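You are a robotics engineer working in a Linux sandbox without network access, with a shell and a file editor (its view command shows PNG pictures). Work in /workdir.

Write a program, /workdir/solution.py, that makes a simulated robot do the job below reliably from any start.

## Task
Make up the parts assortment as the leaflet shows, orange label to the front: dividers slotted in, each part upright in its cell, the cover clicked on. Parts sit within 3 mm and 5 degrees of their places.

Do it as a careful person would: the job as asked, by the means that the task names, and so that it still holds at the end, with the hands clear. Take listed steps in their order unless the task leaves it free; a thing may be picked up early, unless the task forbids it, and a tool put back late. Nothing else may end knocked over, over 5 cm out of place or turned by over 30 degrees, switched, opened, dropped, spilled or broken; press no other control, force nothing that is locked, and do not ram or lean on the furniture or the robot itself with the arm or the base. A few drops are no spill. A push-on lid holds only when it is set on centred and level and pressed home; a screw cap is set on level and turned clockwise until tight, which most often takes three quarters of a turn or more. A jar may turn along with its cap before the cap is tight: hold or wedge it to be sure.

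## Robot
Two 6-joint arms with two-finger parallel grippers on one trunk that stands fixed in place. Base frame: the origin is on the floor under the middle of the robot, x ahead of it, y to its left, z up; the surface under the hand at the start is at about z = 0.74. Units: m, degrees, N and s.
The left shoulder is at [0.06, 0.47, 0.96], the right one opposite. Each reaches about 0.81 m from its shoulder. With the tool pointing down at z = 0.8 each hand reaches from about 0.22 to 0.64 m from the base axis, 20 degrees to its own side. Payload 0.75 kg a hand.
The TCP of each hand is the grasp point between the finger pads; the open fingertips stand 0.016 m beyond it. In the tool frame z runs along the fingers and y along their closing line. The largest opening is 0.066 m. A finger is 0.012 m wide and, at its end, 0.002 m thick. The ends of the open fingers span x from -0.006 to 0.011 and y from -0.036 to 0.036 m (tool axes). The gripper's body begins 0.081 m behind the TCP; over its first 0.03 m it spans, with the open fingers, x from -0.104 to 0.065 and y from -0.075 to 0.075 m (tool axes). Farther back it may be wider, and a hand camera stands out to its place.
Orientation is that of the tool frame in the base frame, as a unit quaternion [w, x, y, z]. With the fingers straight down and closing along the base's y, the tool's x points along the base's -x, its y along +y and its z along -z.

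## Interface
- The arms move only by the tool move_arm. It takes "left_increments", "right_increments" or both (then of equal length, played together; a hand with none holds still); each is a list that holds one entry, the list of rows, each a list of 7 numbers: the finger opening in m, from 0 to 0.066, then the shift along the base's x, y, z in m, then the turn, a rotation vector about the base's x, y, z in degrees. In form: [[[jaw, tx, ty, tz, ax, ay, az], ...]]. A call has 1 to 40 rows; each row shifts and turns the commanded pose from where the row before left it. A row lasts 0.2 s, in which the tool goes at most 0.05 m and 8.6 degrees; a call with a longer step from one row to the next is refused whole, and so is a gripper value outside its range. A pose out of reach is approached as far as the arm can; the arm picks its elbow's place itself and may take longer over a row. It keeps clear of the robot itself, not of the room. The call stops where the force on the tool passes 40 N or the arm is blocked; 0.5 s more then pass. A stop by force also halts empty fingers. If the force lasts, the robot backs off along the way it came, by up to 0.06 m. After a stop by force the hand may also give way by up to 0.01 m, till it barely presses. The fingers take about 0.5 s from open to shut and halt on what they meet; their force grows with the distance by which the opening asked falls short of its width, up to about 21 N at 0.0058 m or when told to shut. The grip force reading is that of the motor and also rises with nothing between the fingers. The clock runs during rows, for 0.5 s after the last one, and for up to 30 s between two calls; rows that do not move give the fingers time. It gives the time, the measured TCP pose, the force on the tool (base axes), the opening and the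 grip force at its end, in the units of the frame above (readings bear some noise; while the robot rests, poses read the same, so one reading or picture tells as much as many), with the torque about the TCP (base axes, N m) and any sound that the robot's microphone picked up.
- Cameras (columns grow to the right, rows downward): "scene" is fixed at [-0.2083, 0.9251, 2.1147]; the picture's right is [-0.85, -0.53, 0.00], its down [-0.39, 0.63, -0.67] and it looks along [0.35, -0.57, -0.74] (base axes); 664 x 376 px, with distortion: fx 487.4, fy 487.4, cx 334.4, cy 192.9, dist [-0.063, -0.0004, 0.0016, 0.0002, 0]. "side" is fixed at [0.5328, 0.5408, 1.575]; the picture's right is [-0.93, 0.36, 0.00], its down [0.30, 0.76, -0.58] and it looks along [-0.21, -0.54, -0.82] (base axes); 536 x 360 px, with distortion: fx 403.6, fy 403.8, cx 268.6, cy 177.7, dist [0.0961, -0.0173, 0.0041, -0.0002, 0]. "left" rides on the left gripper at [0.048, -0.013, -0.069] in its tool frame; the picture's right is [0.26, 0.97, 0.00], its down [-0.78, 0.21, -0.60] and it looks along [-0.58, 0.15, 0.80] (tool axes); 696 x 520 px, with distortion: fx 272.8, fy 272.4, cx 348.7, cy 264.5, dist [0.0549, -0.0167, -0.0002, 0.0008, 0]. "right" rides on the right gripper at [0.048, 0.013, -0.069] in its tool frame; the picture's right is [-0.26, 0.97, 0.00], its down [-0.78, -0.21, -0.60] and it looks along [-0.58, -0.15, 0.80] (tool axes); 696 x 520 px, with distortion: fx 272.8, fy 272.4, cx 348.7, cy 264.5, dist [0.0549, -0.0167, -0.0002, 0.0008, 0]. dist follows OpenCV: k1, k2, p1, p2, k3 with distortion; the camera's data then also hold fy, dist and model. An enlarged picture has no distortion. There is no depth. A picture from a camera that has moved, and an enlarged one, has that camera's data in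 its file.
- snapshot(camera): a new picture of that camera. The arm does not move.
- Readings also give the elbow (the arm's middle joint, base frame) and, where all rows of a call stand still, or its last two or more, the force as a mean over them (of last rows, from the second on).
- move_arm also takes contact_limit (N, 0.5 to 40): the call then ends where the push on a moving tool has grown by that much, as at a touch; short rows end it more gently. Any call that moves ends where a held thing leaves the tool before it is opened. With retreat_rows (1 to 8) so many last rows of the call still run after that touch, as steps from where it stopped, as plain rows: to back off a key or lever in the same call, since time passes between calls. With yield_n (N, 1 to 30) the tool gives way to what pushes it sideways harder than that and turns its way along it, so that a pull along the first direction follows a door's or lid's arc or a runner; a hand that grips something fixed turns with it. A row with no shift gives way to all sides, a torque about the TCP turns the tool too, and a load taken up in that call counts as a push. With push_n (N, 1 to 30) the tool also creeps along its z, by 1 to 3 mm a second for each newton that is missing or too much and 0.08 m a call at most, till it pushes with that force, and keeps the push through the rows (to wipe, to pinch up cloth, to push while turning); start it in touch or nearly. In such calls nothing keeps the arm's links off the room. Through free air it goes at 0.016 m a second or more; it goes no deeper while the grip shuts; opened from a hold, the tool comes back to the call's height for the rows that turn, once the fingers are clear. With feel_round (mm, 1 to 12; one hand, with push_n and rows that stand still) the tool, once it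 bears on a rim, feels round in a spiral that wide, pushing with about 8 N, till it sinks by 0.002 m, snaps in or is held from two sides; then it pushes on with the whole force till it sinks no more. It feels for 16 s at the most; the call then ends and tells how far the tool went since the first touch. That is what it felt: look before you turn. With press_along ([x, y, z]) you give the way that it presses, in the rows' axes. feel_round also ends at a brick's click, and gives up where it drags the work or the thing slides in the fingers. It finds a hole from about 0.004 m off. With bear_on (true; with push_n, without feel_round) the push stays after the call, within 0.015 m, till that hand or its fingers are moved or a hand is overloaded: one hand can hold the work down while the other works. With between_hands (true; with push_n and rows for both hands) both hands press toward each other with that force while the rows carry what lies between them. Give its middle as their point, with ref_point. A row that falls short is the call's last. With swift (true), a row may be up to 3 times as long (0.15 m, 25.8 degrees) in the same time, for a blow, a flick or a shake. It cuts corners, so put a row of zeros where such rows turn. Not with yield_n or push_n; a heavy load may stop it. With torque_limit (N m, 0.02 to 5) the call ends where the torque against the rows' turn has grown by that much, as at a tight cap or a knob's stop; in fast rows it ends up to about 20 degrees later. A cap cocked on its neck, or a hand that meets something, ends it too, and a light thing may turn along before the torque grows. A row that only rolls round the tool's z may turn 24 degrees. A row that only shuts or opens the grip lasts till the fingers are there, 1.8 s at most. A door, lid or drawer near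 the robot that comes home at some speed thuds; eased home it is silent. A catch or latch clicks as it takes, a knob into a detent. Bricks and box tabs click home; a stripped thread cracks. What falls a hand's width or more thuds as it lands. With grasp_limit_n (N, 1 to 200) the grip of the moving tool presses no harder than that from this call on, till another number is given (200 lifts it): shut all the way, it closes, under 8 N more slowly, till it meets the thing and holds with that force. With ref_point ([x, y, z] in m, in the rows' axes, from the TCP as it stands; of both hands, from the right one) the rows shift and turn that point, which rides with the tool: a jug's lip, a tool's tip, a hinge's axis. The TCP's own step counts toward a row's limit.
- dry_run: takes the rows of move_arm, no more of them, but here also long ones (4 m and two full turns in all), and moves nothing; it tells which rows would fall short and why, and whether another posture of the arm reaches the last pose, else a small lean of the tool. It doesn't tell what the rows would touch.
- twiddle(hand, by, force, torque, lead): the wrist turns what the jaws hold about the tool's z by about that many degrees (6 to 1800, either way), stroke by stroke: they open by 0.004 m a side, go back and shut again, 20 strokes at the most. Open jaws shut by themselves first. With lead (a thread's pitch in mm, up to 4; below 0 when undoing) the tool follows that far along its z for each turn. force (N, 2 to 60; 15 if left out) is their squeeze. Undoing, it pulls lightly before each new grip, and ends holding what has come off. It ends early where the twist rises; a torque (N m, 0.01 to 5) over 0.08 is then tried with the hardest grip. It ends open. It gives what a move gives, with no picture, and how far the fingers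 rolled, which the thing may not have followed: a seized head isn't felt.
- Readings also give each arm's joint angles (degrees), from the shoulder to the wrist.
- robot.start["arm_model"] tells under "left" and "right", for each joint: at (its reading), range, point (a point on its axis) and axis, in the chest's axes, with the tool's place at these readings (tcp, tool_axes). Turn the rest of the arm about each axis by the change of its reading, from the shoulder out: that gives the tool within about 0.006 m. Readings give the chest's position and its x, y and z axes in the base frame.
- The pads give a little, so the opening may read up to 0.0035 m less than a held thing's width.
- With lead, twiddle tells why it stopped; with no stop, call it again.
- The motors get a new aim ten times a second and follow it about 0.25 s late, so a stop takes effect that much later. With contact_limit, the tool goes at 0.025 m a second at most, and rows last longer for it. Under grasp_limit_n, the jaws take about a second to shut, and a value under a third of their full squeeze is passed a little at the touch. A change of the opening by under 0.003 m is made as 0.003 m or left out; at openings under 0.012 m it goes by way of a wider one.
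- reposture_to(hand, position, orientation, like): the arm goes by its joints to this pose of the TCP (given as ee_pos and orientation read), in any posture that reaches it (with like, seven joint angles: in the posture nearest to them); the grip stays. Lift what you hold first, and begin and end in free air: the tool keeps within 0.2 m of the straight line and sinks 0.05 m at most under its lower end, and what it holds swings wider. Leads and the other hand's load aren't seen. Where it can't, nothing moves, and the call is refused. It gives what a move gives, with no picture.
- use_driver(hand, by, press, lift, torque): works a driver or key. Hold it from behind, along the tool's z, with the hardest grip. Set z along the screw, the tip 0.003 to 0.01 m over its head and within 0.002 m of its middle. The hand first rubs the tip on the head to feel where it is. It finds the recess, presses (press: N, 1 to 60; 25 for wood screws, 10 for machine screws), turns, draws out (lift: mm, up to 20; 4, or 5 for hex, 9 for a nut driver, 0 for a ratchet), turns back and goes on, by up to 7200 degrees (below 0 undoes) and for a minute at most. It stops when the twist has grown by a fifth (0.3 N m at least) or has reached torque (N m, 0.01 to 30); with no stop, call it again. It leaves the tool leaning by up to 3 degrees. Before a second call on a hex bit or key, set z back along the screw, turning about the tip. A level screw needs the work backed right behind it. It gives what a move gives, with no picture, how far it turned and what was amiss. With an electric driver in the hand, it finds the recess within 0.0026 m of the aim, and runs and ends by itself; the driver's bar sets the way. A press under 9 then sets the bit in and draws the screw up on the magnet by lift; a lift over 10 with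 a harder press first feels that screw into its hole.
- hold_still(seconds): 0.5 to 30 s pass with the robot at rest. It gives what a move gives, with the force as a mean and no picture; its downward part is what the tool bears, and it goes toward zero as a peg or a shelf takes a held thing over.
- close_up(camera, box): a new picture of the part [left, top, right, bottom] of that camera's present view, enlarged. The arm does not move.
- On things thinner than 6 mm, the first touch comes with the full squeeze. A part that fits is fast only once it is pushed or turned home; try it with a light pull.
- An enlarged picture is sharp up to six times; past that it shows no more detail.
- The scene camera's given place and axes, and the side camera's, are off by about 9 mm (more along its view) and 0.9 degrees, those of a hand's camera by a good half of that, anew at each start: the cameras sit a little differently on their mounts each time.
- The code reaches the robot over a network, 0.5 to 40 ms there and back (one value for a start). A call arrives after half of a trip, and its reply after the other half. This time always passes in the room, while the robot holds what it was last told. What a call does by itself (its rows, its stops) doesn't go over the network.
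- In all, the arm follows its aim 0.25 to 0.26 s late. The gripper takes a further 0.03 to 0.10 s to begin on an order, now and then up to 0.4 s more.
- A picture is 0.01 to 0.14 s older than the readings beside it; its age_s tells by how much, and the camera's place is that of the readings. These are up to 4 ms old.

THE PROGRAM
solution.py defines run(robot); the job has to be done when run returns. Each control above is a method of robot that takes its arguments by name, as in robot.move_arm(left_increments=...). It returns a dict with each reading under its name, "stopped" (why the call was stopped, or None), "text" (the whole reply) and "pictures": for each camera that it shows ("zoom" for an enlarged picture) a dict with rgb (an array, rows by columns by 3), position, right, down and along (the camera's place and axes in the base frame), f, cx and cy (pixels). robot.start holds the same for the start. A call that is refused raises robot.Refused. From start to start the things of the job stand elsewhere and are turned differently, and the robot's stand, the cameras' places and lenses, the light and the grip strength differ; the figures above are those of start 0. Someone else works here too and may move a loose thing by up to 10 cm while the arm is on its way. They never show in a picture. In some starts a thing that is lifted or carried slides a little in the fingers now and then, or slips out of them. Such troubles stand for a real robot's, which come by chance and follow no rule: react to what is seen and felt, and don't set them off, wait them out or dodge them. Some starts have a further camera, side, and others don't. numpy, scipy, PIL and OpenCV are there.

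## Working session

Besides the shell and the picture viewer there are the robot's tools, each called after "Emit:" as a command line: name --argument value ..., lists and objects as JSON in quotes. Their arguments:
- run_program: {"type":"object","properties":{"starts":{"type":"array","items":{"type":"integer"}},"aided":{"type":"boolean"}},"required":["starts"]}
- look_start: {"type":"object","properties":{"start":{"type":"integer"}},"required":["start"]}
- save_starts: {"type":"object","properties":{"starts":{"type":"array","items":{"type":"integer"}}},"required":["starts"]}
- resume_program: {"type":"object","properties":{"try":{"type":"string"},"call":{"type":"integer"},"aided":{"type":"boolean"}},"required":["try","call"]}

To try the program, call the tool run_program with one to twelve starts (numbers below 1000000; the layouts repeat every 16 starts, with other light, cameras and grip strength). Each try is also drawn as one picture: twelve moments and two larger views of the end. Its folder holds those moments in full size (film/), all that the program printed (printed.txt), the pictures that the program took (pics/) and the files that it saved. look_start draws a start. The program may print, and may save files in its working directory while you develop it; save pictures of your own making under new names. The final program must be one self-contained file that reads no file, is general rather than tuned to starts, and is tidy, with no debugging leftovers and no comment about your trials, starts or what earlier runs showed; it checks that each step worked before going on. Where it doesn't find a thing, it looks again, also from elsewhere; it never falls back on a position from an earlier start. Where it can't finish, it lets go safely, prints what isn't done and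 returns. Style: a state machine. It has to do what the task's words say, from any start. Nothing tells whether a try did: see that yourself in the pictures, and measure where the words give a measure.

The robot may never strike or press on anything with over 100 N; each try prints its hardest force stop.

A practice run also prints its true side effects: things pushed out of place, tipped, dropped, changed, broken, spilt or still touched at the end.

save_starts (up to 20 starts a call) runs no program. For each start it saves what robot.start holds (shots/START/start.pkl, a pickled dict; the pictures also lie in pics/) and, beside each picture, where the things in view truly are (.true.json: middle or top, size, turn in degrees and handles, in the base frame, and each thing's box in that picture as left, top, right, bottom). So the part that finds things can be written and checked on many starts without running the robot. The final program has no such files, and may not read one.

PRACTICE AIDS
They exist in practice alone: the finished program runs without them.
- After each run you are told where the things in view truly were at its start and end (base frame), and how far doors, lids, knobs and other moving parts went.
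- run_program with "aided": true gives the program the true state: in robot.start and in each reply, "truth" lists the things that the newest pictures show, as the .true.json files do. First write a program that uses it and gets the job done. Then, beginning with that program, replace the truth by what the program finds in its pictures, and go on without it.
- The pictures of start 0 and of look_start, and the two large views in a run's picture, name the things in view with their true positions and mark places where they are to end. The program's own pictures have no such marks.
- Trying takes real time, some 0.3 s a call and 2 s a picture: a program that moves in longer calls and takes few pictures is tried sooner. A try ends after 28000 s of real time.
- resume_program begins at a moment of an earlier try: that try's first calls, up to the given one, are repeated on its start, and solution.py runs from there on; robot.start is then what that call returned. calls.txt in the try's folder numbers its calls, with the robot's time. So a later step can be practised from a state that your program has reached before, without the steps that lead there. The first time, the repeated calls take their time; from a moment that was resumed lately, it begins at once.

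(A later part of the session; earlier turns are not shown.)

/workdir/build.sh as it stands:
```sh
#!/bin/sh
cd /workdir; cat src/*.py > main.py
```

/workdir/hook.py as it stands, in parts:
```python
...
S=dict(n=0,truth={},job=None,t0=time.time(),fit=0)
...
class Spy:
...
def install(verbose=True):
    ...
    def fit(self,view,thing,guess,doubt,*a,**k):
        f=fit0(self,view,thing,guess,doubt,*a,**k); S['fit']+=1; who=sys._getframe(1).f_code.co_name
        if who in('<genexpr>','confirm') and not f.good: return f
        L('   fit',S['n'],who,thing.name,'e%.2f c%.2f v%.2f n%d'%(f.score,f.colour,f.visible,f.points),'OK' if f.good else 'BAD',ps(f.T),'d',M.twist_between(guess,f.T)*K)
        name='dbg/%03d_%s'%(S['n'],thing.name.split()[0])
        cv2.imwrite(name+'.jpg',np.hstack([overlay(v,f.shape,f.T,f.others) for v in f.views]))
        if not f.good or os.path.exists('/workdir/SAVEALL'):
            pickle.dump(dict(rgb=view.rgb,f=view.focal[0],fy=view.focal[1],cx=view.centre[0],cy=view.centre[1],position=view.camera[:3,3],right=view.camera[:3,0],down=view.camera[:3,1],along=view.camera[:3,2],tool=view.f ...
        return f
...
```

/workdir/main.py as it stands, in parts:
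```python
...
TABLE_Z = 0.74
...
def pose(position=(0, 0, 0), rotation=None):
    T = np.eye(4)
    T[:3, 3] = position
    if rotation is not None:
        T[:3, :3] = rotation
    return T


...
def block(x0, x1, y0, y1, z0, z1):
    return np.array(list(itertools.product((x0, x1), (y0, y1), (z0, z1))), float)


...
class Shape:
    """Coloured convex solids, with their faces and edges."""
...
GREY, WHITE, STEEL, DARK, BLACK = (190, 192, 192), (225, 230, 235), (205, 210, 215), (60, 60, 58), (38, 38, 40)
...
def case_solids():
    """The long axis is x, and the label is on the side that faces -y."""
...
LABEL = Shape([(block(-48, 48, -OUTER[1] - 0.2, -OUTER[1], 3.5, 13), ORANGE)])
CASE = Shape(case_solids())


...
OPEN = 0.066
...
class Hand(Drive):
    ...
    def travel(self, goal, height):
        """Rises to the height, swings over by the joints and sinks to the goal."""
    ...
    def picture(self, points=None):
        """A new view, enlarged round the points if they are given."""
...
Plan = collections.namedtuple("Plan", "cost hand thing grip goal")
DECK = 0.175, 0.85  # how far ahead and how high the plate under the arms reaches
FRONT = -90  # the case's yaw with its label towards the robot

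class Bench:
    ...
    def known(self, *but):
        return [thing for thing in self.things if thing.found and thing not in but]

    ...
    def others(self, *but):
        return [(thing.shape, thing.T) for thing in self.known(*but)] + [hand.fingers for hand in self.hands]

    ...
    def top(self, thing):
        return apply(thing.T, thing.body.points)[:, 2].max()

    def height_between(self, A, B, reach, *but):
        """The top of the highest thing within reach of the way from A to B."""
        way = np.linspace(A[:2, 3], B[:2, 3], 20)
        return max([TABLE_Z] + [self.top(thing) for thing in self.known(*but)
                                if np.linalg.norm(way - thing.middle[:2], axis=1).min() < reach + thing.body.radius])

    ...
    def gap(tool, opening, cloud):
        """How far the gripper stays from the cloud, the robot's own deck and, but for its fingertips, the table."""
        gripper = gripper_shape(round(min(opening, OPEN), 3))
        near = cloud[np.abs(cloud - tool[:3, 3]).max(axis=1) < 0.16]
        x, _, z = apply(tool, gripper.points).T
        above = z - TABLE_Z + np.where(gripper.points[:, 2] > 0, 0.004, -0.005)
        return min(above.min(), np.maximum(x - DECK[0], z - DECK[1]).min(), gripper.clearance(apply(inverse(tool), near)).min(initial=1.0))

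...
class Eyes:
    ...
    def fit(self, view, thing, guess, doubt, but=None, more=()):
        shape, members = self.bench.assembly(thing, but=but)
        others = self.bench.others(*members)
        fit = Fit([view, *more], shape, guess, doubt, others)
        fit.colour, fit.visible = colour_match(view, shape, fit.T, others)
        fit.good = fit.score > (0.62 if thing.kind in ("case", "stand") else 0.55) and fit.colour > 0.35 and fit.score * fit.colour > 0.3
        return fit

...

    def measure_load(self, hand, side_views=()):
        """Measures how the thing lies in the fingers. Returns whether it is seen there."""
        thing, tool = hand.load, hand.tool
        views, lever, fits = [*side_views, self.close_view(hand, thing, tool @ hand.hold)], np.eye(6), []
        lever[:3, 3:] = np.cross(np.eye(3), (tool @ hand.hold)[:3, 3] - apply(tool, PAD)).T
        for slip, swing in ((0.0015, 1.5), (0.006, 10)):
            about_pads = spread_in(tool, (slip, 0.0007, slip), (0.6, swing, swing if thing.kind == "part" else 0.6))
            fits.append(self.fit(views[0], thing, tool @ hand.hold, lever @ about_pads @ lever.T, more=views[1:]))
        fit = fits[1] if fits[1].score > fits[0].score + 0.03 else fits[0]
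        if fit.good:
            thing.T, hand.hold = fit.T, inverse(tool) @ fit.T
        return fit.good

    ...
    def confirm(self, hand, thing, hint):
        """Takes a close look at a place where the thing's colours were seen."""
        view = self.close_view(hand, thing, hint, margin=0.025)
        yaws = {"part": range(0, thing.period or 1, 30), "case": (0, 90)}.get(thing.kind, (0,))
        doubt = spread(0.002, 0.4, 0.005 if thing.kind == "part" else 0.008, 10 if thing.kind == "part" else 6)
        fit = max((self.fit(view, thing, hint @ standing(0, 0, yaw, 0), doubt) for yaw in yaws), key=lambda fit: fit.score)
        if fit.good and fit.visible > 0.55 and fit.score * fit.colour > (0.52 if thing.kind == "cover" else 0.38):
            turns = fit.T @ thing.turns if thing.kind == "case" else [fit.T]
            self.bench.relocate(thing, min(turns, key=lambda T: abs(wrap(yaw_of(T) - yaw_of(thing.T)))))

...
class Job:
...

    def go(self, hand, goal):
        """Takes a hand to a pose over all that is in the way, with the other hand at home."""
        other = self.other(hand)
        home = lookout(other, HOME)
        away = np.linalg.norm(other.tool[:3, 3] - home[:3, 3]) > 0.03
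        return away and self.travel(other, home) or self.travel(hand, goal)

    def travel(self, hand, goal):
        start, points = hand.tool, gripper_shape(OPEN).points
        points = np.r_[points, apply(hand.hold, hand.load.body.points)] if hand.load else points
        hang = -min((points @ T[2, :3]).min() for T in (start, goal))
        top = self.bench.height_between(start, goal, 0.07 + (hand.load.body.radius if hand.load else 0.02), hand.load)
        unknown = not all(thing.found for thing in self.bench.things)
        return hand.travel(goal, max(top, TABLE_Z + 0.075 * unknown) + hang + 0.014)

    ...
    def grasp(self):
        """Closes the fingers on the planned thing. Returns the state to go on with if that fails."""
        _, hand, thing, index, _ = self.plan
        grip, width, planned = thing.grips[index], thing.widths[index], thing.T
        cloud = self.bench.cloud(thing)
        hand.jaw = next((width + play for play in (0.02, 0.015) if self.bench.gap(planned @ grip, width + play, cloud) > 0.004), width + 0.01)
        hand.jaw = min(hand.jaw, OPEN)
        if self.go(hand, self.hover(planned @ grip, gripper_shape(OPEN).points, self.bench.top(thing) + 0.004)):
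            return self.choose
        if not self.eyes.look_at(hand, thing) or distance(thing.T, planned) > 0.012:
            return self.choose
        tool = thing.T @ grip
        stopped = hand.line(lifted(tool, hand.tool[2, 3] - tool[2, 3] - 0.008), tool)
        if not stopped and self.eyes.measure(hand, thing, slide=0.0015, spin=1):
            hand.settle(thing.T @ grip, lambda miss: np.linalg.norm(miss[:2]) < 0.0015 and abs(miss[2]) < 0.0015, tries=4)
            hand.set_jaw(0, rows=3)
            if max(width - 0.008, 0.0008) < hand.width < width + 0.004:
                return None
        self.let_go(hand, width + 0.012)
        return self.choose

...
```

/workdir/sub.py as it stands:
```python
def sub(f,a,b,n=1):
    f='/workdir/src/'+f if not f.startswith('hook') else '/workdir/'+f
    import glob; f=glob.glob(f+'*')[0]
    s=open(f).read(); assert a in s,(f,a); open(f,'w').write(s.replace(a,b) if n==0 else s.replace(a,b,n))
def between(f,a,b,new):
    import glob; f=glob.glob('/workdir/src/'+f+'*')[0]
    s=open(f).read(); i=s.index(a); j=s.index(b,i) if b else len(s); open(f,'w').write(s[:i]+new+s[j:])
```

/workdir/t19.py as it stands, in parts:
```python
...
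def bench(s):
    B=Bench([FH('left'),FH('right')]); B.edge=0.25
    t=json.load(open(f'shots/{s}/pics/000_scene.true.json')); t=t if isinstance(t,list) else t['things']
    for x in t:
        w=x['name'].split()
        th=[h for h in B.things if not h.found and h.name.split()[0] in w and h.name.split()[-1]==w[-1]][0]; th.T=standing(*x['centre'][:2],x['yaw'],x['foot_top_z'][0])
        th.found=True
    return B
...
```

```bash
cd /workdir && sed -n '/PICK.*white/,$p' runs/020_start2/log.txt | cut -c1-150 | grep -v -E 'measure (stand|case)|^ (carry|insert|lower|release)' | sed 's/^ *//; s/ divider//; s/measure_load/load/; s/measure //' | head -150
```

```text
PICK 96 t111 white right pitch 0 cost 2.5 (263.3 -296.5 4.5 y-94.9 t0.1) -> (361.0 -2.6 3.8 y-90.7 t0.2)
fit 99 white e0.92 c0.64 v0.44 n194 OK (263.4 -297.3 6.2 y-95.1 t0.7) d [ 0.01 -0.3   0.02 -0.54 -0.07  0.05]
fit 101 white e0.90 c0.54 v0.42 n225 OK (263.5 -297.6 6.3 y-95.1 t0.8) d [ 0.11 -0.29  0.11 -0.14  0.02 -0.07]
settle 102 True [-1.9 -0.5 -0.5|-0.4] [-1.0 0.3 -1.1|0.2]
jaw 103 0.0 -> 1.9 moved [-0.24  0.64 -0.13]
settle 104 True [0.0 0.0 35.0|0.0] [0.4 -0.7 -0.6|-0.3]
fit 110 side_view case e0.82 c0.68 v0.88 n519 OK (336.6 1.6 0.7 y-90.7 t0.4) d [ 1.46  3.79  0.53  0.18 -0.38  0.09]
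fit 111 load white e0.60 c0.85 v0.95 n268 OK (360.3 -0.6 33.2 y-90.7 t0.9) d [-1.06  0.72  0.36  1.07 -0.07 -0.17]
fit 111 load white e0.60 c0.85 v0.95 n267 OK (360.3 -0.6 33.2 y-90.7 t1.0) d [-1.07  0.73  0.36  1.08 -0.09 -0.15]
settle 114 True [0.4 -1.3 -6.0|-0.0] [-0.1 3.5 1.9|0.1] [0.7 2.4 2.6|0.1] [-0.1 -0.3 1.0|0.1]
line 115 None miss [ 0.3   0.27  0.03 -0.04  0.24 -0.04] F [1.5, 1.1, 2.2] w 0.0019
fit 117 side_view case e0.83 c0.65 v0.84 n539 OK (336.9 1.7 0.7 y-90.6 t0.5) d [ 1.87  3.77  0.68  0.23 -0.56  0.13]
fit 118 load white e0.61 c0.82 v0.94 n273 OK (360.3 -2.6 15.6 y-90.8 t0.4) d [-0.17  0.14 -0.57  0.01 -0.02 -0.06]
fit 118 load white e0.62 c0.82 v0.94 n269 OK (360.3 -2.6 15.6 y-90.8 t0.4) d [-0.16  0.15 -0.58  0.   -0.03 -0.07]
over 11.7 miss [-0.18 -0.2  11.58  0.1  -0.32 -0.05]
line 119 None miss [ 0.22 -0.34 -4.65 -0.11  0.14  0.08] F [-9.9, -13.1, 7.4] w 0.0019
jaw 121 13.9 -> 13.7 moved [-0.22  0.41  0.01]
fit 124 white e0.87 c0.80 v0.68 n187 OK (360.5 -1.7 4.6 y-90.7 t0.3) d [0.   0.65 0.52 0.45 0.04 0.07]
CHECK white True [0.   0.65 0.52 0.45 0.04 0.07]
PICK 124 t138 white right pitch 0 cost 1.9 (296.2 -299.9 6.0 y-95.1 t0.3) -> (309.5 -1.7 4.1 y-90.8 t0.1)
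fit 128 white e0.92 c0.61 v0.48 n193 OK (295.3 -299.7 6.1 y-95.4 t0.7) d [-0.06 -0.24  0.19 -0.4  -0.06 -0.04]
fit 130 white e0.91 c0.51 v0.40 n222 OK (295.0 -299.9 6.3 y-95.4 t0.7) d [-0.27 -0.18  0.18 -0.11 -0.07 -0.01]
settle 132 True [-1.5 -1.3 -0.0|0.2] [-1.4 -0.4 -1.7|0.1] [-0.3 -1.2 0.2|0.0]
jaw 133 0.0 -> 1.9 moved [0.96 0.15 0.01]
settle 134 True [0.0 0.0 35.0|0.0] [0.3 -1.3 -2.1|0.1]
fit 140 side_view case e0.80 c0.61 v0.81 n535 OK (336.5 2.1 1.3 y-90.7 t0.4) d [ 0.99  4.44  1.14  0.21 -0.45  0.11]
fit 141 load white e0.64 c0.77 v0.93 n275 OK (310.5 -1.0 30.7 y-90.9 t0.7) d [-0.72  1.57  0.74  0.82 -0.39 -0.05]
fit 141 load white e0.62 c0.77 v0.93 n275 OK (310.5 2.0 30.8 y-90.9 t0.6) d [-0.73  4.57  0.83  0.78 -0.24 -0.07]
settle 141 True [-0.3 -0.7 -3.5|0.1]
line 142 None miss [ 0.39 -0.82  1.12 -0.04  0.05  0.03] F [-4.5, -9.1, 1.2] w 0.0019
fit 144 side_view case e0.80 c0.58 v0.77 n526 OK (336.8 2.3 1.2 y-90.7 t0.5) d [ 1.3   4.9   1.33  0.19 -0.54  0.04]
fit 145 load white e0.65 c0.70 v0.91 n282 OK (309.9 -2.0 14.9 y-90.7 t0.2) d [ 0.2  -0.86 -0.12  0.03 -0.13  0.1 ]
fit 145 load white e0.65 c0.70 v0.91 n278 OK (309.9 -2.1 14.9 y-90.7 t0.2) d [ 0.2  -0.88 -0.12  0.01 -0.12  0.09]
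over 11.1 miss [-0.1   0.23 10.99  0.04 -0.22  0.03]
line 146 None miss [-0.66 -0.91 -5.16 -0.29  0.11  0.07] F [-7.6, -13.0, 12.0] w 0.0019
jaw 148 13.9 -> 13.7 moved [ 0.18  0.12 -0.19]
fit 151 white e0.89 c0.69 v0.65 n190 OK (310.0 -1.1 4.7 y-90.8 t0.2) d [ 0.02  0.55  0.56  0.48 -0.03  0.01]
CHECK white True [ 0.02  0.55  0.56  0.48 -0.03  0.01]
PICK 151 t164 orange right pitch 1 cost 1.8 (328.2 -302.6 5.6 y-95.3 t0.6) -> (335.1 -29.5 4.3 y179.2 t0.3)
fit 155 orange e0.92 c0.84 v0.58 n177 OK (328.1 -302.3 6.6 y-95.3 t0.3) d [ 0.17 -0.34  0.41 -0.23  0.02  0.13]
fit 157 orange e0.87 c0.77 v0.43 n197 OK (327.9 -302.6 6.3 y-95.3 t0.2) d [-0.17 -0.25 -0.29  0.05  0.18  0.01]
settle 159 True [-0.8 -0.3 -1.7|-0.1] [-3.1 -1.9 -1.5|0.2] [0.8 0.5 1.0|0.1]
jaw 160 0.0 -> 1.9 moved [1.29 0.16 0.62]
settle 161 True [0.0 0.0 35.0|0.0] [-2.0 -1.8 -1.9|0.1]
fit 167 side_view case e0.74 c0.66 v0.89 n592 OK (336.8 2.6 1.2 y-90.7 t0.4) d [ 0.04  4.39  1.    0.26 -0.69  0.22]
fit 168 load orange e0.84 c0.69 v0.91 n249 OK (336.7 -30.5 31.7 y178.5 t1.6) d [ 0.48 -0.09 -0.18 -0.89  0.97 -0.5 ]
fit 168 load orange e0.85 c0.69 v0.91 n251 OK (337.8 -30.6 31.6 y178.4 t1.6) d [ 1.6  -0.14 -0.2  -0.83  1.06 -0.59]
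settle 170 True [-0.7 0.9 -4.3|0.6] [0.0 1.1 2.8|-0.0] [-0.1 0.9 2.6|-0.0]
line 171 None miss [ 0.38  0.93 -0.66  0.05  0.02  0.02] F [0.3, 0.4, 0.7] w 0.0019
fit 173 side_view case e0.73 c0.63 v0.87 n597 OK (336.7 2.6 1.3 y-90.7 t0.4) d [-0.09  4.96  1.46  0.23 -0.63  0.17]
fit 174 load orange e0.86 c0.60 v0.87 n225 OK (336.3 -30.7 16.3 y179.0 t0.6) d [ 0.25 -0.5  -0.71 -0.34 -0.1  -0.09]
fit 174 load orange e0.87 c0.59 v0.88 n224 OK (336.2 -30.8 16.3 y179.0 t0.7) d [ 0.21 -0.53 -0.75 -0.4  -0.09 -0.09]
over 12.4 miss [-0.14 -0.95 12.31 -0.39 -0.08 -0.12]
line 175 None miss [ 0.47  0.78 -3.72 -0.43 -0.21  0.23] F [0.1, -1.1, 6.1] w 0.0019
jaw 177 13.9 -> 13.7 moved [-0.42  0.27  0.27]
fit 180 orange e0.91 c0.54 v0.71 n170 OK (335.8 -29.7 4.3 y179.4 t0.3) d [-0.15  0.27  0.18  0.   -0.24  0.38]
CHECK orange True [-0.15  0.27  0.18  0.   -0.24  0.38]
PICK 180 t195 orange right pitch 0 cost 2.3 (360.8 -305.1 6.3 y-95.4 t0.2) -> (336.8 25.1 4.2 y179.1 t0.1)
fit 184 orange e0.91 c0.85 v0.55 n122 OK (359.2 -302.8 6.0 y-95.4 t0.1) d [-0.29  1.43 -0.15  0.04 -0.    0.06]
fit 186 orange e0.86 c0.83 v0.42 n191 OK (359.4 -302.9 5.1 y-95.4 t0.4) d [ 0.25 -0.13 -0.87 -0.2   0.33  0.05]
settle 188 True [-0.3 -1.9 -2.5|0.1] [-1.8 1.0 -0.4|-0.3] [0.5 -0.2 -0.5|0.2]
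jaw 189 0.0 -> 1.9 moved [0.7  0.35 0.12]
settle 190 True [0.0 0.0 35.0|0.0] [-1.2 -1.6 -3.3|-0.2]
fit 196 side_view case e0.75 c0.57 v0.86 n584 OK (336.0 2.5 1.6 y-90.7 t0.3) d [-0.29  4.69  1.65  0.04 -0.41  0.24]
fit 197 load orange e0.87 c0.65 v0.89 n250 OK (335.6 24.2 27.0 y178.2 t1.7) d [-0.8  -0.11  1.07 -0.86  0.77 -0.88]
fit 197 load orange e0.87 c0.65 v0.89 n250 OK (335.6 24.2 27.0 y178.2 t1.7) d [-0.82 -0.1   1.08 -0.83  0.79 -0.89]
settle 198 True [0.7 0.6 -0.0|0.9] [0.2 0.0 4.6|0.2]
line 199 None miss [-0.46 -0.34 -3.39 -0.09  0.09  0.02] F [-2.0, -1.6, 1.9] w 0.0019
fit 201 side_view case e0.75 c0.55 v0.84 n574 OK (336.4 2.6 1.4 y-90.7 t0.4) d [ 0.13  4.81  2.42  0.17 -0.53  0.23]
fit 202 load orange e0.87 c0.58 v0.88 n222 OK (336.8 24.6 15.6 y178.9 t0.6) d [-0.41 -1.06 -3.75 -0.55 -0.34 -0.2 ]
fit 202 load orange e0.87 c0.58 v0.88 n224 OK (336.8 24.6 15.5 y178.9 t0.6) d [-0.48 -1.07 -3.81 -0.58 -0.36 -0.18]
over 13.3 miss [ 0.1  -0.65 12.64 -0.28 -0.51 -0.2 ]
line 203 None miss [-0.79 -1.33 -3.05  0.06  0.03  0.26] F [-7.4, -13.5, 4.2] w 0.0019
jaw 205 13.9 -> 13.7 moved [-0.18 -0.32  0.58]
fit 208 orange e0.92 c0.50 v0.68 n168 OK (337.3 27.7 4.3 y179.7 t0.2) d [-0.2   0.12  0.32 -0.01 -0.21  0.39]
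CHECK orange True [-0.2   0.12  0.32 -0.01 -0.21  0.39]
PICK 208 t225 yellow transformer left pitch 21 cost 3.4 (262.3 152.0 -1.7 y37.5 t0.2) -> (387.5 -55.5 4.0 y89.3 t0.1)
!! 210 None [] OOR [-2.8  5.6  2.3]
line 210 out of reach miss [ 79.62  -5.5  -35.76 -17.41  -1.17 -33.63] F [-2.8, 5.6, 2.3] w 0.0559
PICK 210 t229 yellow transformer left pitch 21 cost 3.4 (262.3 152.0 -1.7 y37.5 t0.2) -> (387.5 -55.5 4.0 y89.3 t0.1)
!! 211 None [] OOR [-3.8  4.9  0.6]
line 211 out of reach miss [ 74.63  -2.27 -35.52 -16.3   -1.04 -32.04] F [-3.8, 4.9, 0.6] w 0.0559
PICK 211 t230 yellow transformer left pitch 21 cost 3.4 (262.3 152.0 -1.7 y37.5 t0.2) -> (387.5 -55.5 4.0 y89.3 t0.1)
!! 212 None [] OOR [-3.5  4.7  1.2]
line 212 out of reach miss [ 74.55  -1.96 -35.63 -16.28  -1.17 -32.18] F [-3.5, 4.7, 1.2] w 0.0559
PICK 212 t230 yellow transformer left pitch 21 cost 3.4 (262.3 152.0 -1.7 y37.5 t0.2) -> (387.5 -55.5 4.0 y89.3 t0.1)
!! 213 None [] OOR [-3.2  4.   1.3]
line 213 out of reach miss [ 74.45  -1.86 -35.63 -16.28  -1.17 -32.18] F [-3.2, 4.0, 1.3] w 0.0559
PICK 213 t231 yellow transformer left pitch 21 cost 3.4 (262.3 152.0 -1.7 y37.5 t0.2) -> (387.5 -55.5 4.0 y89.3 t0.1)
!! 214 None [] OOR [-3.3  4.6  0.9]
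line 214 out of reach miss [ 74.14  -1.67 -35.91 -16.21  -1.02 -32.22] F [-3.3, 4.6, 0.9] w 0.0559
PICK 214 t231 yellow transformer left pitch 21 cost 3.4 (262.3 152.0 -1.7 y37.5 t0.2) -> (387.5 -55.5 4.0 y89.3 t0.1)
fit 216 yellow transformer e0.83 c0.74 v1.00 n273 OK (261.7 151.3 -0.7 y37.0 t0.5) d [-0.58 -0.77 -0.66  0.16  0.5  -0.44]
fit 218 yellow transformer e0.80 c0.78 v1.00 n285 OK (261.9 151.4 -0.5 y36.9 t0.4) d [ 0.28  0.12 -0.53  0.25  0.34 -0.07]
settle 220 True [-2.6 2.9 -2.1|-0.2] [-1.9 1.4 -1.0|-0.3] [-1.4 0.5 -0.2|0.3]
jaw 221 0.0 -> 35.5 moved [-0.3   0.09  0.11]
settle 223 True [0.0 0.0 35.0|0.0] [1.4 -0.7 5.7|0.1] [-1.3 -0.1 1.6|0.0]
fit 224 load yellow transformer e0.78 c0.69 v1.00 n308 OK (263.2 151.2 33.8 y36.4 t0.6) d [-0.7   0.49  0.92 -0.    0.16 -0.48]
fit 224 load yellow transformer e0.78 c0.69 v1.00 n308 OK (263.2 151.2 33.8 y36.4 t0.6) d [-0.7   0.49  0.93 -0.01  0.17 -0.52]
fit 226 load yellow transformer e0.78 c0.56 v1.00 n305 OK (386.8 -56.0 32.7 y89.8 t1.0) d [ 1.18 -0.05 -0.91  0.25 -0.01  0.52]
fit 226 load yellow transformer e0.78 c0.56 v1.00 n303 OK (386.8 -56.0 32.7 y89.8 t1.0) d [ 1.18 -0.05 -0.92  0.26  0.    0.53]
settle 227 True [-0.0 1.0 -4.0|-0.5]
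fit 230 load yellow transformer e0.79 c0.36 v0.97 n288 BAD (384.6 -57.2 6.9 y89.4 t0.1) d [-0.15  0.05  0.4   0.03  0.21 -0.14]
fit 230 load yellow transformer e0.79 c0.36 v0.97 n288 BAD (384.6 -57.2 6.9 y89.4 t0.1) d [-0.15  0.05  0.41  0.03  0.21 -0.13]
withdraw 230 t247
fit 232 load yellow transformer e0.79 c0.60 v1.00 n310 OK (385.1 -53.8 43.9 y90.0 t1.4) d [ 0.19 -0.32  0.24 -0.02 -0.06 -0.04]
fit 232 load yellow transformer e0.79 c0.60 v1.00 n307 OK (385.1 -53.8 43.9 y90.0 t1.4) d [ 0.2  -0.32  0.24 -0.02 -0.06 -0.06]
fit 234 load yellow transformer e0.79 c0.59 v1.00 n308 OK (386.3 -56.9 41.1 y89.7 t0.4) d [-0.36  0.77  0.08  0.13  0.01 -0.04]
fit 234 load yellow transformer e0.79 c0.59 v1.00 n307 OK (386.3 -56.9 41.1 y89.7 t0.4) d [-0.36  0.78  0.09  0.13  0.01 -0.04]
settle 235 True [-0.3 1.0 -4.0|-0.4]
fit 238 load yellow transformer e0.81 c0.42 v0.98 n289 OK (386.3 -55.6 10.5 y89.3 t0.4) d [-0.07 -0.12  0.04 -0.12  0.28  0.05]
fit 238 load yellow transformer e0.81 c0.42 v0.98 n287 OK (386.3 -55.6 10.5 y89.3 t0.4) d [-0.07 -0.12  0.04 -0.12  0.28  0.06]
settle 241 True [0.2 -0.1 -5.8|0.1] [-0.9 1.8 -4.0|-0.0] [-0.7 -1.2 -0.4|0.2] [-0.1 0.2 -0.7|-0.3]
jaw 243 44.5 -> 44.4 moved [ 1.4  -1.22  0.45]
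fit 246 yellow transformer e0.81 c0.55 v0.97 n250 OK (385.4 -55.3 3.1 y89.5 t1.0) d [-0.88  0.37 -0.96 -0.15  0.65  0.24]
CHECK yellow transformer True [-0.88  0.37 -0.96 -0.15  0.65  0.24]
PICK 246 t261 red spool right pitch 35 cost 4.0 (567.9 -35.2 -0.0 y2.0 t0.2) -> (387.0 -0.7 4.0 y74.3 t0.3)
fit 249 red spool e0.82 c0.88 v1.00 n346 OK (565.8 -33.3 1.3 y2.0 t0.3) d [-2.11  1.96  1.25  0.18  0.24  0.  ]
fit 251 red spool e0.84 c0.80 v1.00 n332 OK (565.5 -33.7 1.3 y2.0 t0.2) d [-0.33 -0.44  1.34  0.08  0.21  0.  ]
settle 251 True [-0.4 0.4 1.2|0.0]
jaw 252 0.0 -> 36.3 moved [1.07 1.12 1.02]
settle 254 True [0.0 0.0 35.0|0.0] [1.5 1.9 10.0|-0.1] [0.8 -1.0 3.9|-0.2]
fit 255 load red spool e0.83 c0.69 v1.00 n357 OK (565.4 -31.4 33.3 y1.9 t0.8) d [ 0.58  1.62  0.84  0.23 -0.02 -0.27]
fit 255 load red spool e0.82 c0.68 v1.00 n330 OK (565.4 -31.4 33.3 y1.9 t0.8) d [ 0.58  1.59  0.86  0.23 -0.02 -0.22]
fit 257 load red spool e0.81 c0.57 v1.00 n331 OK (385.3 -1.0 56.8 y-60.7 t0.5) d [ 0.16 -0.85 -0.31 -0.03 -0.15 -0.01]
fit 257 load red spool e0.82 c0.57 v1.00 n333 OK (385.3 -1.0 56.8 y-60.7 t0.5) d [ 0.16 -0.85 -0.31 -0.04 -0.15 -0.02]
search 258 t276
fit 263 <genexpr> case e0.88 c0.69 v0.87 n523 OK (337.1 0.7 0.3 y89.4 t0.2) d [-2.94 -9.31  0.33  0.17  0.16 -0.59]
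fit 266 load red spool e0.78 c0.80 v1.00 n323 OK (387.2 -2.6 51.3 y74.6 t0.3) d [-1.13 -0.67  0.31  0.08 -0.1  -0.01]
fit 266 load red spool e0.78 c0.80 v1.00 n323 OK (387.2 -2.6 51.4 y74.7 t0.3) d [-1.13 -0.67  0.31  0.08 -0.1   0.01]
settle 269 True [-0.2 2.0 -4.0|-0.4] [-1.3 2.9 1.2|-0.1] [-0.9 0.8 0.3|0.1]
fit 272 load red spool e0.72 c0.64 v0.88 n234 OK (387.7 -0.4 8.5 y73.6 t0.2) d [-0.29  0.37  0.25  0.25  0.34 -0.27]
fit 272 load red spool e0.71 c0.64 v0.88 n233 OK (387.7 -0.4 8.5 y73.5 t0.2) d [-0.29  0.36  0.25  0.26  0.33 -0.4 ]
settle 274 True [-1.0 -0.0 -2.9|0.7] [0.8 1.1 0.4|-0.1] [0.1 0.3 -0.1|-0.3]
jaw 276 45.3 -> 45.1 moved [ 0.81  0.44 -0.15]
fit 279 red spool e0.75 c0.79 v0.97 n298 OK (387.5 -0.6 4.6 y74.3 t0.4) d [ 0.68  0.33 -0.48  0.14  0.1  -0.  ]
CHECK red spool True [ 0.68  0.33 -0.48  0.14  0.1  -0.  ]
PICK 279 t302 silver capacitor left pitch 0 cost 0.8 (477.9 300.8 -2.9 y155.7 t0.3) -> (387.5 54.1 4.6 y89.3 t0.5)
fit 282 silver capacitor e0.03 c0.30 v1.00 n320 BAD (488.2 295.4 1.0 y155.5 t0.1) d [10.3  -5.47  0.97  0.03  0.05 -0.2 ]
search 282 t307
fit 285 <genexpr> silver capacitor e0.91 c0.89 v1.00 n273 OK (419.2 330.8 -1.6 y-15.8 t0.1) d [ -0.76   0.85  -1.61   0.09  -0.1  -15.76]
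fit 285 <genexpr> silver capacitor e0.73 c0.82 v1.00 n275 OK (419.2 330.8 -1.6 y30.7 t0.0) d [-0.83  0.81 -1.57  0.01  0.03  0.72]
fit 285 <genexpr> silver capacitor e0.73 c0.83 v1.00 n274 OK (419.2 330.8 -1.7 y61.4 t0.0) d [-0.8   0.81 -1.66  0.01  0.02  1.44]
fit 285 <genexpr> silver capacitor e0.73 c0.83 v1.00 n273 OK (419.2 330.8 -1.6 y90.1 t0.0) d [-0.82  0.82 -1.62  0.02  0.03  0.08]
fit 285 <genexpr> silver capacitor e0.73 c0.82 v1.00 n273 OK (419.2 330.8 -1.6 y119.7 t0.0) d [-0.82  0.81 -1.61  0.01  0.03 -0.32]
fit 285 <genexpr> silver capacitor e0.92 c0.89 v1.00 n274 OK (419.2 330.9 -1.6 y163.3 t0.1) d [-0.75  0.86 -1.63  0.05 -0.13 13.35]
PICK 285 t310 silver capacitor left pitch 0 cost 0.8 (419.2 330.9 -1.6 y163.3 t0.1) -> (387.5 54.1 4.6 y89.3 t0.5)
fit 287 silver capacitor e0.84 c0.73 v1.00 n319 OK (420.3 330.7 -0.4 y164.3 t0.1) d [ 1.09 -0.17 -0.4  -0.06  0.02  0.94]
fit 289 silver capacitor e0.83 c0.58 v1.00 n302 OK (420.4 330.9 -0.7 y164.5 t0.2) d [ 0.02  0.2  -0.72 -0.17 -0.12  0.2 ]
settle 290 True [0.4 -0.1 -2.2|0.0] [0.7 0.1 -0.7|-0.1]
```

```bash
cd /workdir && sed -n '/PICK.*white/,$p' runs/020_start9/log.txt | cut -c1-150 | sed 's/^ *//; s/ divider//; s/measure_load/load/; s/measure //' | sed -n '8,42p'
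```

```text
carry 160 t174
fit 162 case e0.78 c0.62 v0.26 n233 OK (340.8 -14.6 -0.1 y-90.4 t0.3) d [-0.77 -3.49 -0.1  -0.3   0.06 -0.17]
insert 162 t179
fit 165 case e0.78 c0.64 v0.28 n229 OK (340.6 -14.4 0.2 y-90.4 t0.3) d [-0.17  0.2   0.15 -0.3   0.   -0.03]
fit 166 side_view case e0.86 c0.71 v0.52 n190 OK (346.7 -6.5 -3.3 y-90.4 t0.5) d [ 6.05  7.98 -3.42  0.2  -0.53  0.02]
fit 167 load white e0.40 c0.35 v0.55 n233 BAD (368.3 -12.7 33.5 y-90.6 t1.5) d [-0.51  1.68  2.01  1.49  0.19 -0.1 ]
fit 167 load white e0.41 c0.35 v0.54 n231 BAD (368.3 -12.5 33.6 y-90.5 t1.7) d [-0.56  1.84  2.13  1.69  0.19 -0.03]
withdraw 167 t185
carry 168 t187
fit 171 case e0.79 c0.66 v0.27 n236 OK (340.8 -14.7 0.0 y-90.4 t0.3) d [ 0.18 -0.22  0.02 -0.3   0.06  0.02]
insert 171 t192
fit 174 case e0.78 c0.65 v0.29 n225 OK (340.8 -14.6 -0.1 y-90.4 t0.3) d [ 0.05  0.09 -0.06 -0.33  0.04  0.  ]
fit 175 side_view case e0.86 c0.72 v0.52 n178 OK (346.8 -7.4 -3.9 y-90.6 t0.4) d [ 5.96  7.21 -3.87 -0.01 -0.21 -0.28]
fit 176 load white e0.42 c0.12 v0.41 n202 BAD (366.8 -17.6 33.7 y-90.6 t0.7) d [-0.51 -0.73  2.25  1.03  0.37 -0.24]
fit 176 load white e0.43 c0.02 v0.13 n122 BAD (366.6 -42.4 17.7 y-91.4 t3.7) d [ -0.76 -25.59 -13.74  -3.15  -0.13  -1.02]
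withdraw 176 t198
carry 177 t199
fit 180 case e0.79 c0.66 v0.27 n242 OK (340.6 -14.6 0.2 y-90.4 t0.3) d [-0.28 -0.04  0.16 -0.29  0.02 -0.03]
insert 180 t204
fit 183 case e0.76 c0.64 v0.26 n236 OK (340.6 -14.9 0.2 y-90.4 t0.3) d [ 0.06 -0.24  0.21 -0.33  0.06  0.  ]
fit 184 side_view case e0.89 c0.72 v0.52 n184 OK (346.5 -5.9 -2.6 y-90.3 t0.6) d [ 5.92  8.95 -2.84  0.27 -0.69  0.12]
fit 185 load white e0.42 c0.41 v0.58 n240 BAD (366.3 -11.0 34.7 y-90.8 t1.3) d [-0.4   1.04  1.73  1.26  0.48 -0.12]
fit 185 load white e0.43 c0.42 v0.58 n236 BAD (366.3 -12.5 34.7 y-90.7 t1.5) d [-0.37 -0.47  1.73  1.49  0.29 -0.06]
withdraw 185 t211
carry 186 t212
fit 189 case e0.79 c0.66 v0.27 n237 OK (340.7 -14.7 0.2 y-90.4 t0.3) d [ 0.08  0.14  0.2  -0.28  0.02 -0.  ]
insert 189 t217
fit 192 case e0.77 c0.65 v0.29 n235 OK (340.8 -14.8 0.2 y-90.4 t0.3) d [ 0.07 -0.08  0.24 -0.33  0.04  0.02]
fit 193 side_view case e0.87 c0.71 v0.51 n190 OK (346.7 -6.0 -3.1 y-90.2 t0.6) d [ 5.88  8.78 -3.35  0.2  -0.61  0.15]
fit 194 load white e0.43 c0.42 v0.60 n244 BAD (366.5 -14.0 34.5 y-90.5 t1.5) d [-0.26 -0.13  1.62  1.66  0.14 -0.24]
fit 194 load white e0.23 c0.43 v0.70 n187 BAD (365.7 -22.9 19.4 y-90.0 t19.9) d [ -1.07  -9.05 -13.52 -19.8    0.     0.23]
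withdraw 194 t223
carry 195 t225
fit 198 case e0.79 c0.66 v0.27 n243 OK (340.7 -14.6 0.1 y-90.4 t0.3) d [-0.11  0.24  0.1  -0.29 -0.   -0.05]
insert 198 t230
```

```bash
cd /workdir && sed -n '/PICK.*pink/,$p' runs/020_start2/log.txt | cut -c1-150 | sed 's/^ *//; s/ divider//; s/measure_load/load/; s/measure //' | head -24; grep -n -E 'fit (257|258|230) ' runs/020_start2/log.txt | cut -c1-140; python3 -c "
import cv2,numpy as np
b=[cv2.imread(k) for k in ('runs/020_start2/dbg/111_white.jpg','runs/020_start9/dbg/167_white.jpg')]
b.append(np.hstack([cv2.resize(cv2.imread(k),(696,520)) for k in ('runs/020_start2/dbg/258_case.jpg','runs/020_start9/dbg/166_case.jpg')]))
w=min(x.shape[1] for x in b); cv2.imwrite('my/a.png',np.vstack([x[:,:w] for x in b]))"
```

```text
PICK 307 t332 pink capacitor left pitch 7 cost 1.5 (504.4 225.2 -1.2 y27.5 t0.1) -> (337.0 -55.4 4.0 y89.5 t0.2)
fit 309 pink capacitor e0.96 c0.81 v1.00 n221 OK (499.8 224.2 0.7 y27.1 t0.1) d [-4.56 -0.98  0.65  0.09 -0.02 -0.45]
fit 311 pink capacitor e0.95 c0.81 v1.00 n222 OK (500.1 224.3 0.4 y26.9 t0.2) d [ 0.24  0.14  0.4   0.08  0.17 -0.18]
settle 314 True [-0.0 5.0 -6.0|0.1] [-2.3 -1.7 -1.7|-0.1] [2.4 2.8 -1.2|0.3] [-1.2 -0.8 0.4|-0.1]
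jaw 315 0.0 -> 31.4 moved [ 0.4  -0.1   0.08]
settle 316 True [0.0 0.0 35.0|0.0] [1.1 0.4 3.9|0.2]
fit 317 load pink capacitor e0.93 c0.72 v1.00 n233 OK (500.0 223.5 32.0 y26.5 t0.4) d [-0.02  0.09  0.56 -0.01 -0.08 -0.19]
fit 317 load pink capacitor e0.93 c0.72 v1.00 n233 OK (500.0 223.5 32.0 y26.5 t0.4) d [-0.02  0.1   0.56 -0.01 -0.08 -0.23]
carry 317 t339
fit 319 load pink capacitor e0.83 c0.32 v1.00 n232 BAD (340.8 -54.9 53.0 y89.9 t1.8) d [ 0.44  0.07 -0.3   0.22  0.65  0.56]
fit 319 load pink capacitor e0.83 c0.32 v1.00 n231 BAD (340.8 -54.9 53.0 y90.1 t1.7) d [ 0.42  0.06 -0.31  0.18  0.69  0.69]
lost 319 t342
jaw 321 66.0 -> 65.5 moved [ 0.66 -1.01  2.11]
search 322 t344
give_up 358 t393
END 360 calls 192 fits 395s real 38s cpu not found: pink capacitor
VERDICT FAIL 16 case [0.343, 0.003, 0.752] -91.0 long:0.7/0/0/t0 long:0.7/0/0/t0 short:0.7/0/0/t0 short:0.7/0/0/t0 silver:1.3/0/0/t0 red:1.3/0/0/t0 ye
180:   fit 230 measure_load yellow transformer e0.79 c0.36 v0.97 n288 BAD (384.6 -57.2 6.9 y89.4 t0.1) d [-0.15  0.05  0.4   0.03  0.21 -0.1
181:   fit 230 measure_load yellow transformer e0.79 c0.36 v0.97 n288 BAD (384.6 -57.2 6.9 y89.4 t0.1) d [-0.15  0.05  0.41  0.03  0.21 -0.1
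209:   fit 257 measure_load red spool e0.81 c0.57 v1.00 n331 OK (385.3 -1.0 56.8 y-60.7 t0.5) d [ 0.16 -0.85 -0.31 -0.03 -0.15 -0.01]
210:   fit 257 measure_load red spool e0.82 c0.57 v1.00 n333 OK (385.3 -1.0 56.8 y-60.7 t0.5) d [ 0.16 -0.85 -0.31 -0.04 -0.15 -0.02]
211:   fit 258 measure case e0.88 c0.31 v0.14 n395 BAD (337.0 0.2 -0.3 y-90.4 t0.1) d [ 1.01  0.28 -0.29 -0.05 -0.06  0.33]
```

View /workdir/my/a.png

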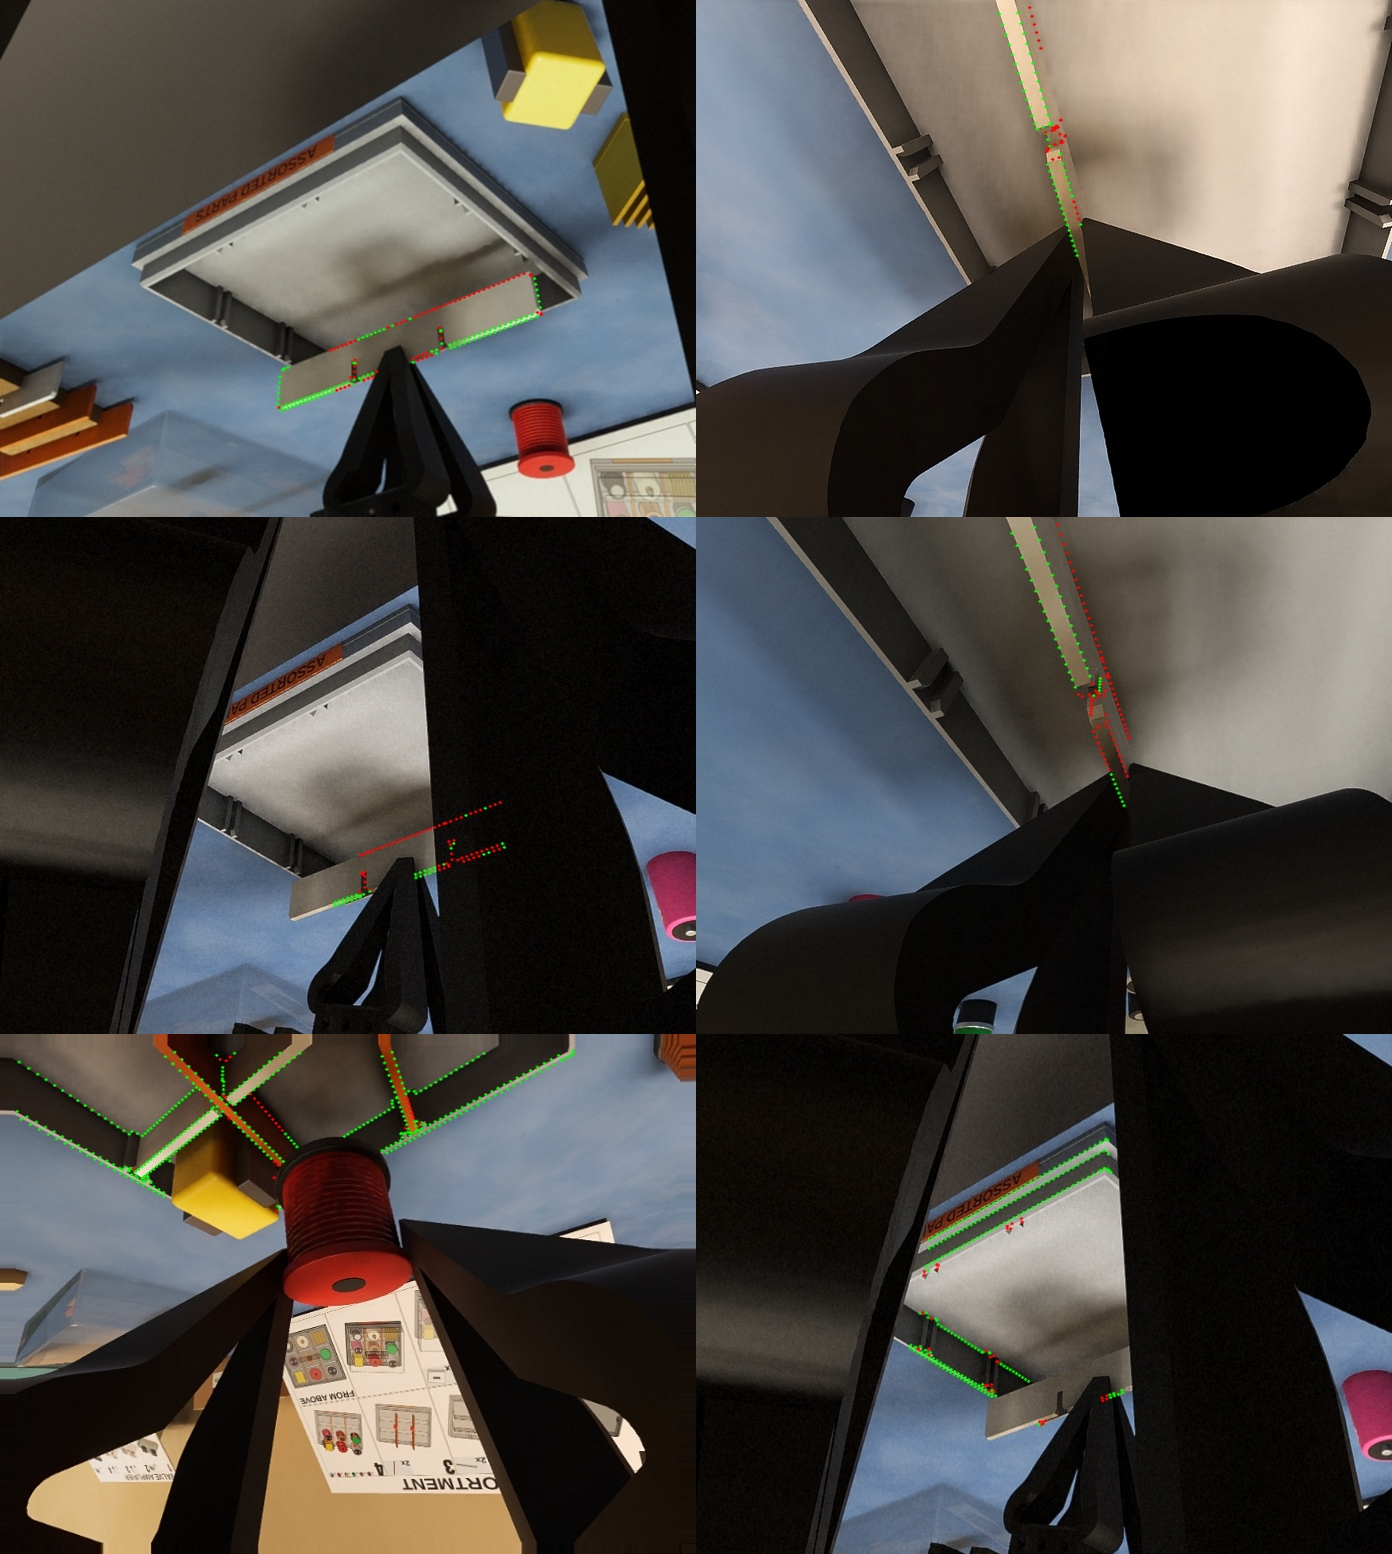

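```bash
cd /workdir && python3 - <<'E'
from sub import *
sub('70','''        fit.good = fit.score > (0.62 if thing.kind in ("case", "stand") else 0.55) and fit.colour > 0.35 and fit.score * fit.colour > 0.3
''','''        fit.good = fit.score > 0.68 or fit.score > (0.45 if thing.kind == "divider" else 0.55) and fit.colour > 0.3
''')
sub('70','''        if fit.good and fit.visible > 0.55 and fit.score * fit.colour > (0.52 if thing.kind == "cover" else 0.38):''',
'''        least = {"part": (0.55, 0.38), "cover": (0.55, 0.52)}.get(thing.kind, (0.62, 0.38))
        if fit.visible > 0.55 and fit.score > least[0] and fit.score * fit.colour > least[1]:''')
sub('60','''DECK = 0.175, 0.85  # how far ahead and how high the plate under the arms reaches
''','')
sub('20','''CASE = Shape(case_solids())''','''CASE = Shape(case_solids())
DECK = Shape([(block(-200, 168, -600, 600, 770, 836), DARK)])  # the plate on which the arms stand''')
sub('60','np.maximum(x - DECK[0], z - DECK[1]).min()','np.maximum(x - DECK.high[0], z - DECK.high[2]).min() - 0.012')
sub('60','''        return [(thing.shape, thing.T) for thing in self.known(*but)] + [hand.fingers for hand in self.hands]''',
'''        """All that can hide something in a picture."""
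        return [(thing.shape, thing.T) for thing in self.known(*but)] + [hand.fingers for hand in self.hands] + [(DECK, pose())]''')
sub('60','''        return max([TABLE_Z] + [self.top(thing)''','''        floor = DECK.high[2] + 0.015 if way[:, 0].min() < DECK.high[0] + reach - 0.05 else TABLE_Z
        return max([floor] + [self.top(thing)''')
sub('80','''    def go(self, hand, goal):
        """Takes a hand to a pose over all that is in the way, with the other hand at home."""''','''    def go(self, hand, goal, opening=OPEN):
        """Takes a hand to a pose, with the other hand at home. Returns why it was stopped, or None."""''')
sub('80','or self.travel(hand, goal)','or self.travel(hand, goal, opening)')
sub('80','''    def travel(self, hand, goal):
''','''    def travel(self, hand, goal, opening=OPEN):
        """Moves a hand over all that is in the way."""
        hand.jaw = 0.0 if hand.load else min(opening, OPEN)
''')
sub('80','''        hand.jaw = next((width + play for play in (0.02, 0.015) if self.bench.gap(planned @ grip, width + play, cloud) > 0.004), width + 0.01)
        hand.jaw = min(hand.jaw, OPEN)
''','''        play = next((play for play in (0.02, 0.015) if self.bench.gap(planned @ grip, width + play, cloud) > 0.004), 0.01)
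''')
sub('80','self.bench.top(thing) + 0.004)):','self.bench.top(thing) + 0.004), width + play):')
sub('hook.py',"        name='dbg/%03d_%s'%(S['n'],thing.name.split()[0])","        name='dbg/%03d_%s'%(S['n'],thing.name.split()[0]); S['lastfit']=f")
E
sh build.sh
cat > lg.sh <<'E'
#!/bin/sh
# lg.sh run pattern-start [n]
sed -n "/$2/,\$p" runs/$1/log.txt | cut -c1-175 | sed 's/^ *//; s/ divider//; s/measure_load/load/; s/measure //; s/<genexpr>/conf/; s/  */ /g' | head -${3:-40}
E
cat > brief.sh <<'E'
#!/bin/sh
for d in "$@"; do echo "== $d"; grep -E 'PICK|DRAG|CHECK|BAD|!!|lost|withdraw|search|give_up|END|VERDICT|Error|over ' $d/log.txt | grep -v '<genexpr>' | awk '{k=$0; if ($1=="fit" && $2==last) next; last=($1=="fit")?$2:""; print}' | sed 's/^ *//; s/ divider//; s/measure_load/load/; s/measure //; s/  */ /g; s/ (.*) -> (.*)//; s/ t[0-9]* / /; s/ pitch / p/; s/ cost / c/; s/ miss .*//; s/ d \[.*//' | cut -c1-420 | tr '\n' '|'; echo; done
E
```

```text
(no output)
```

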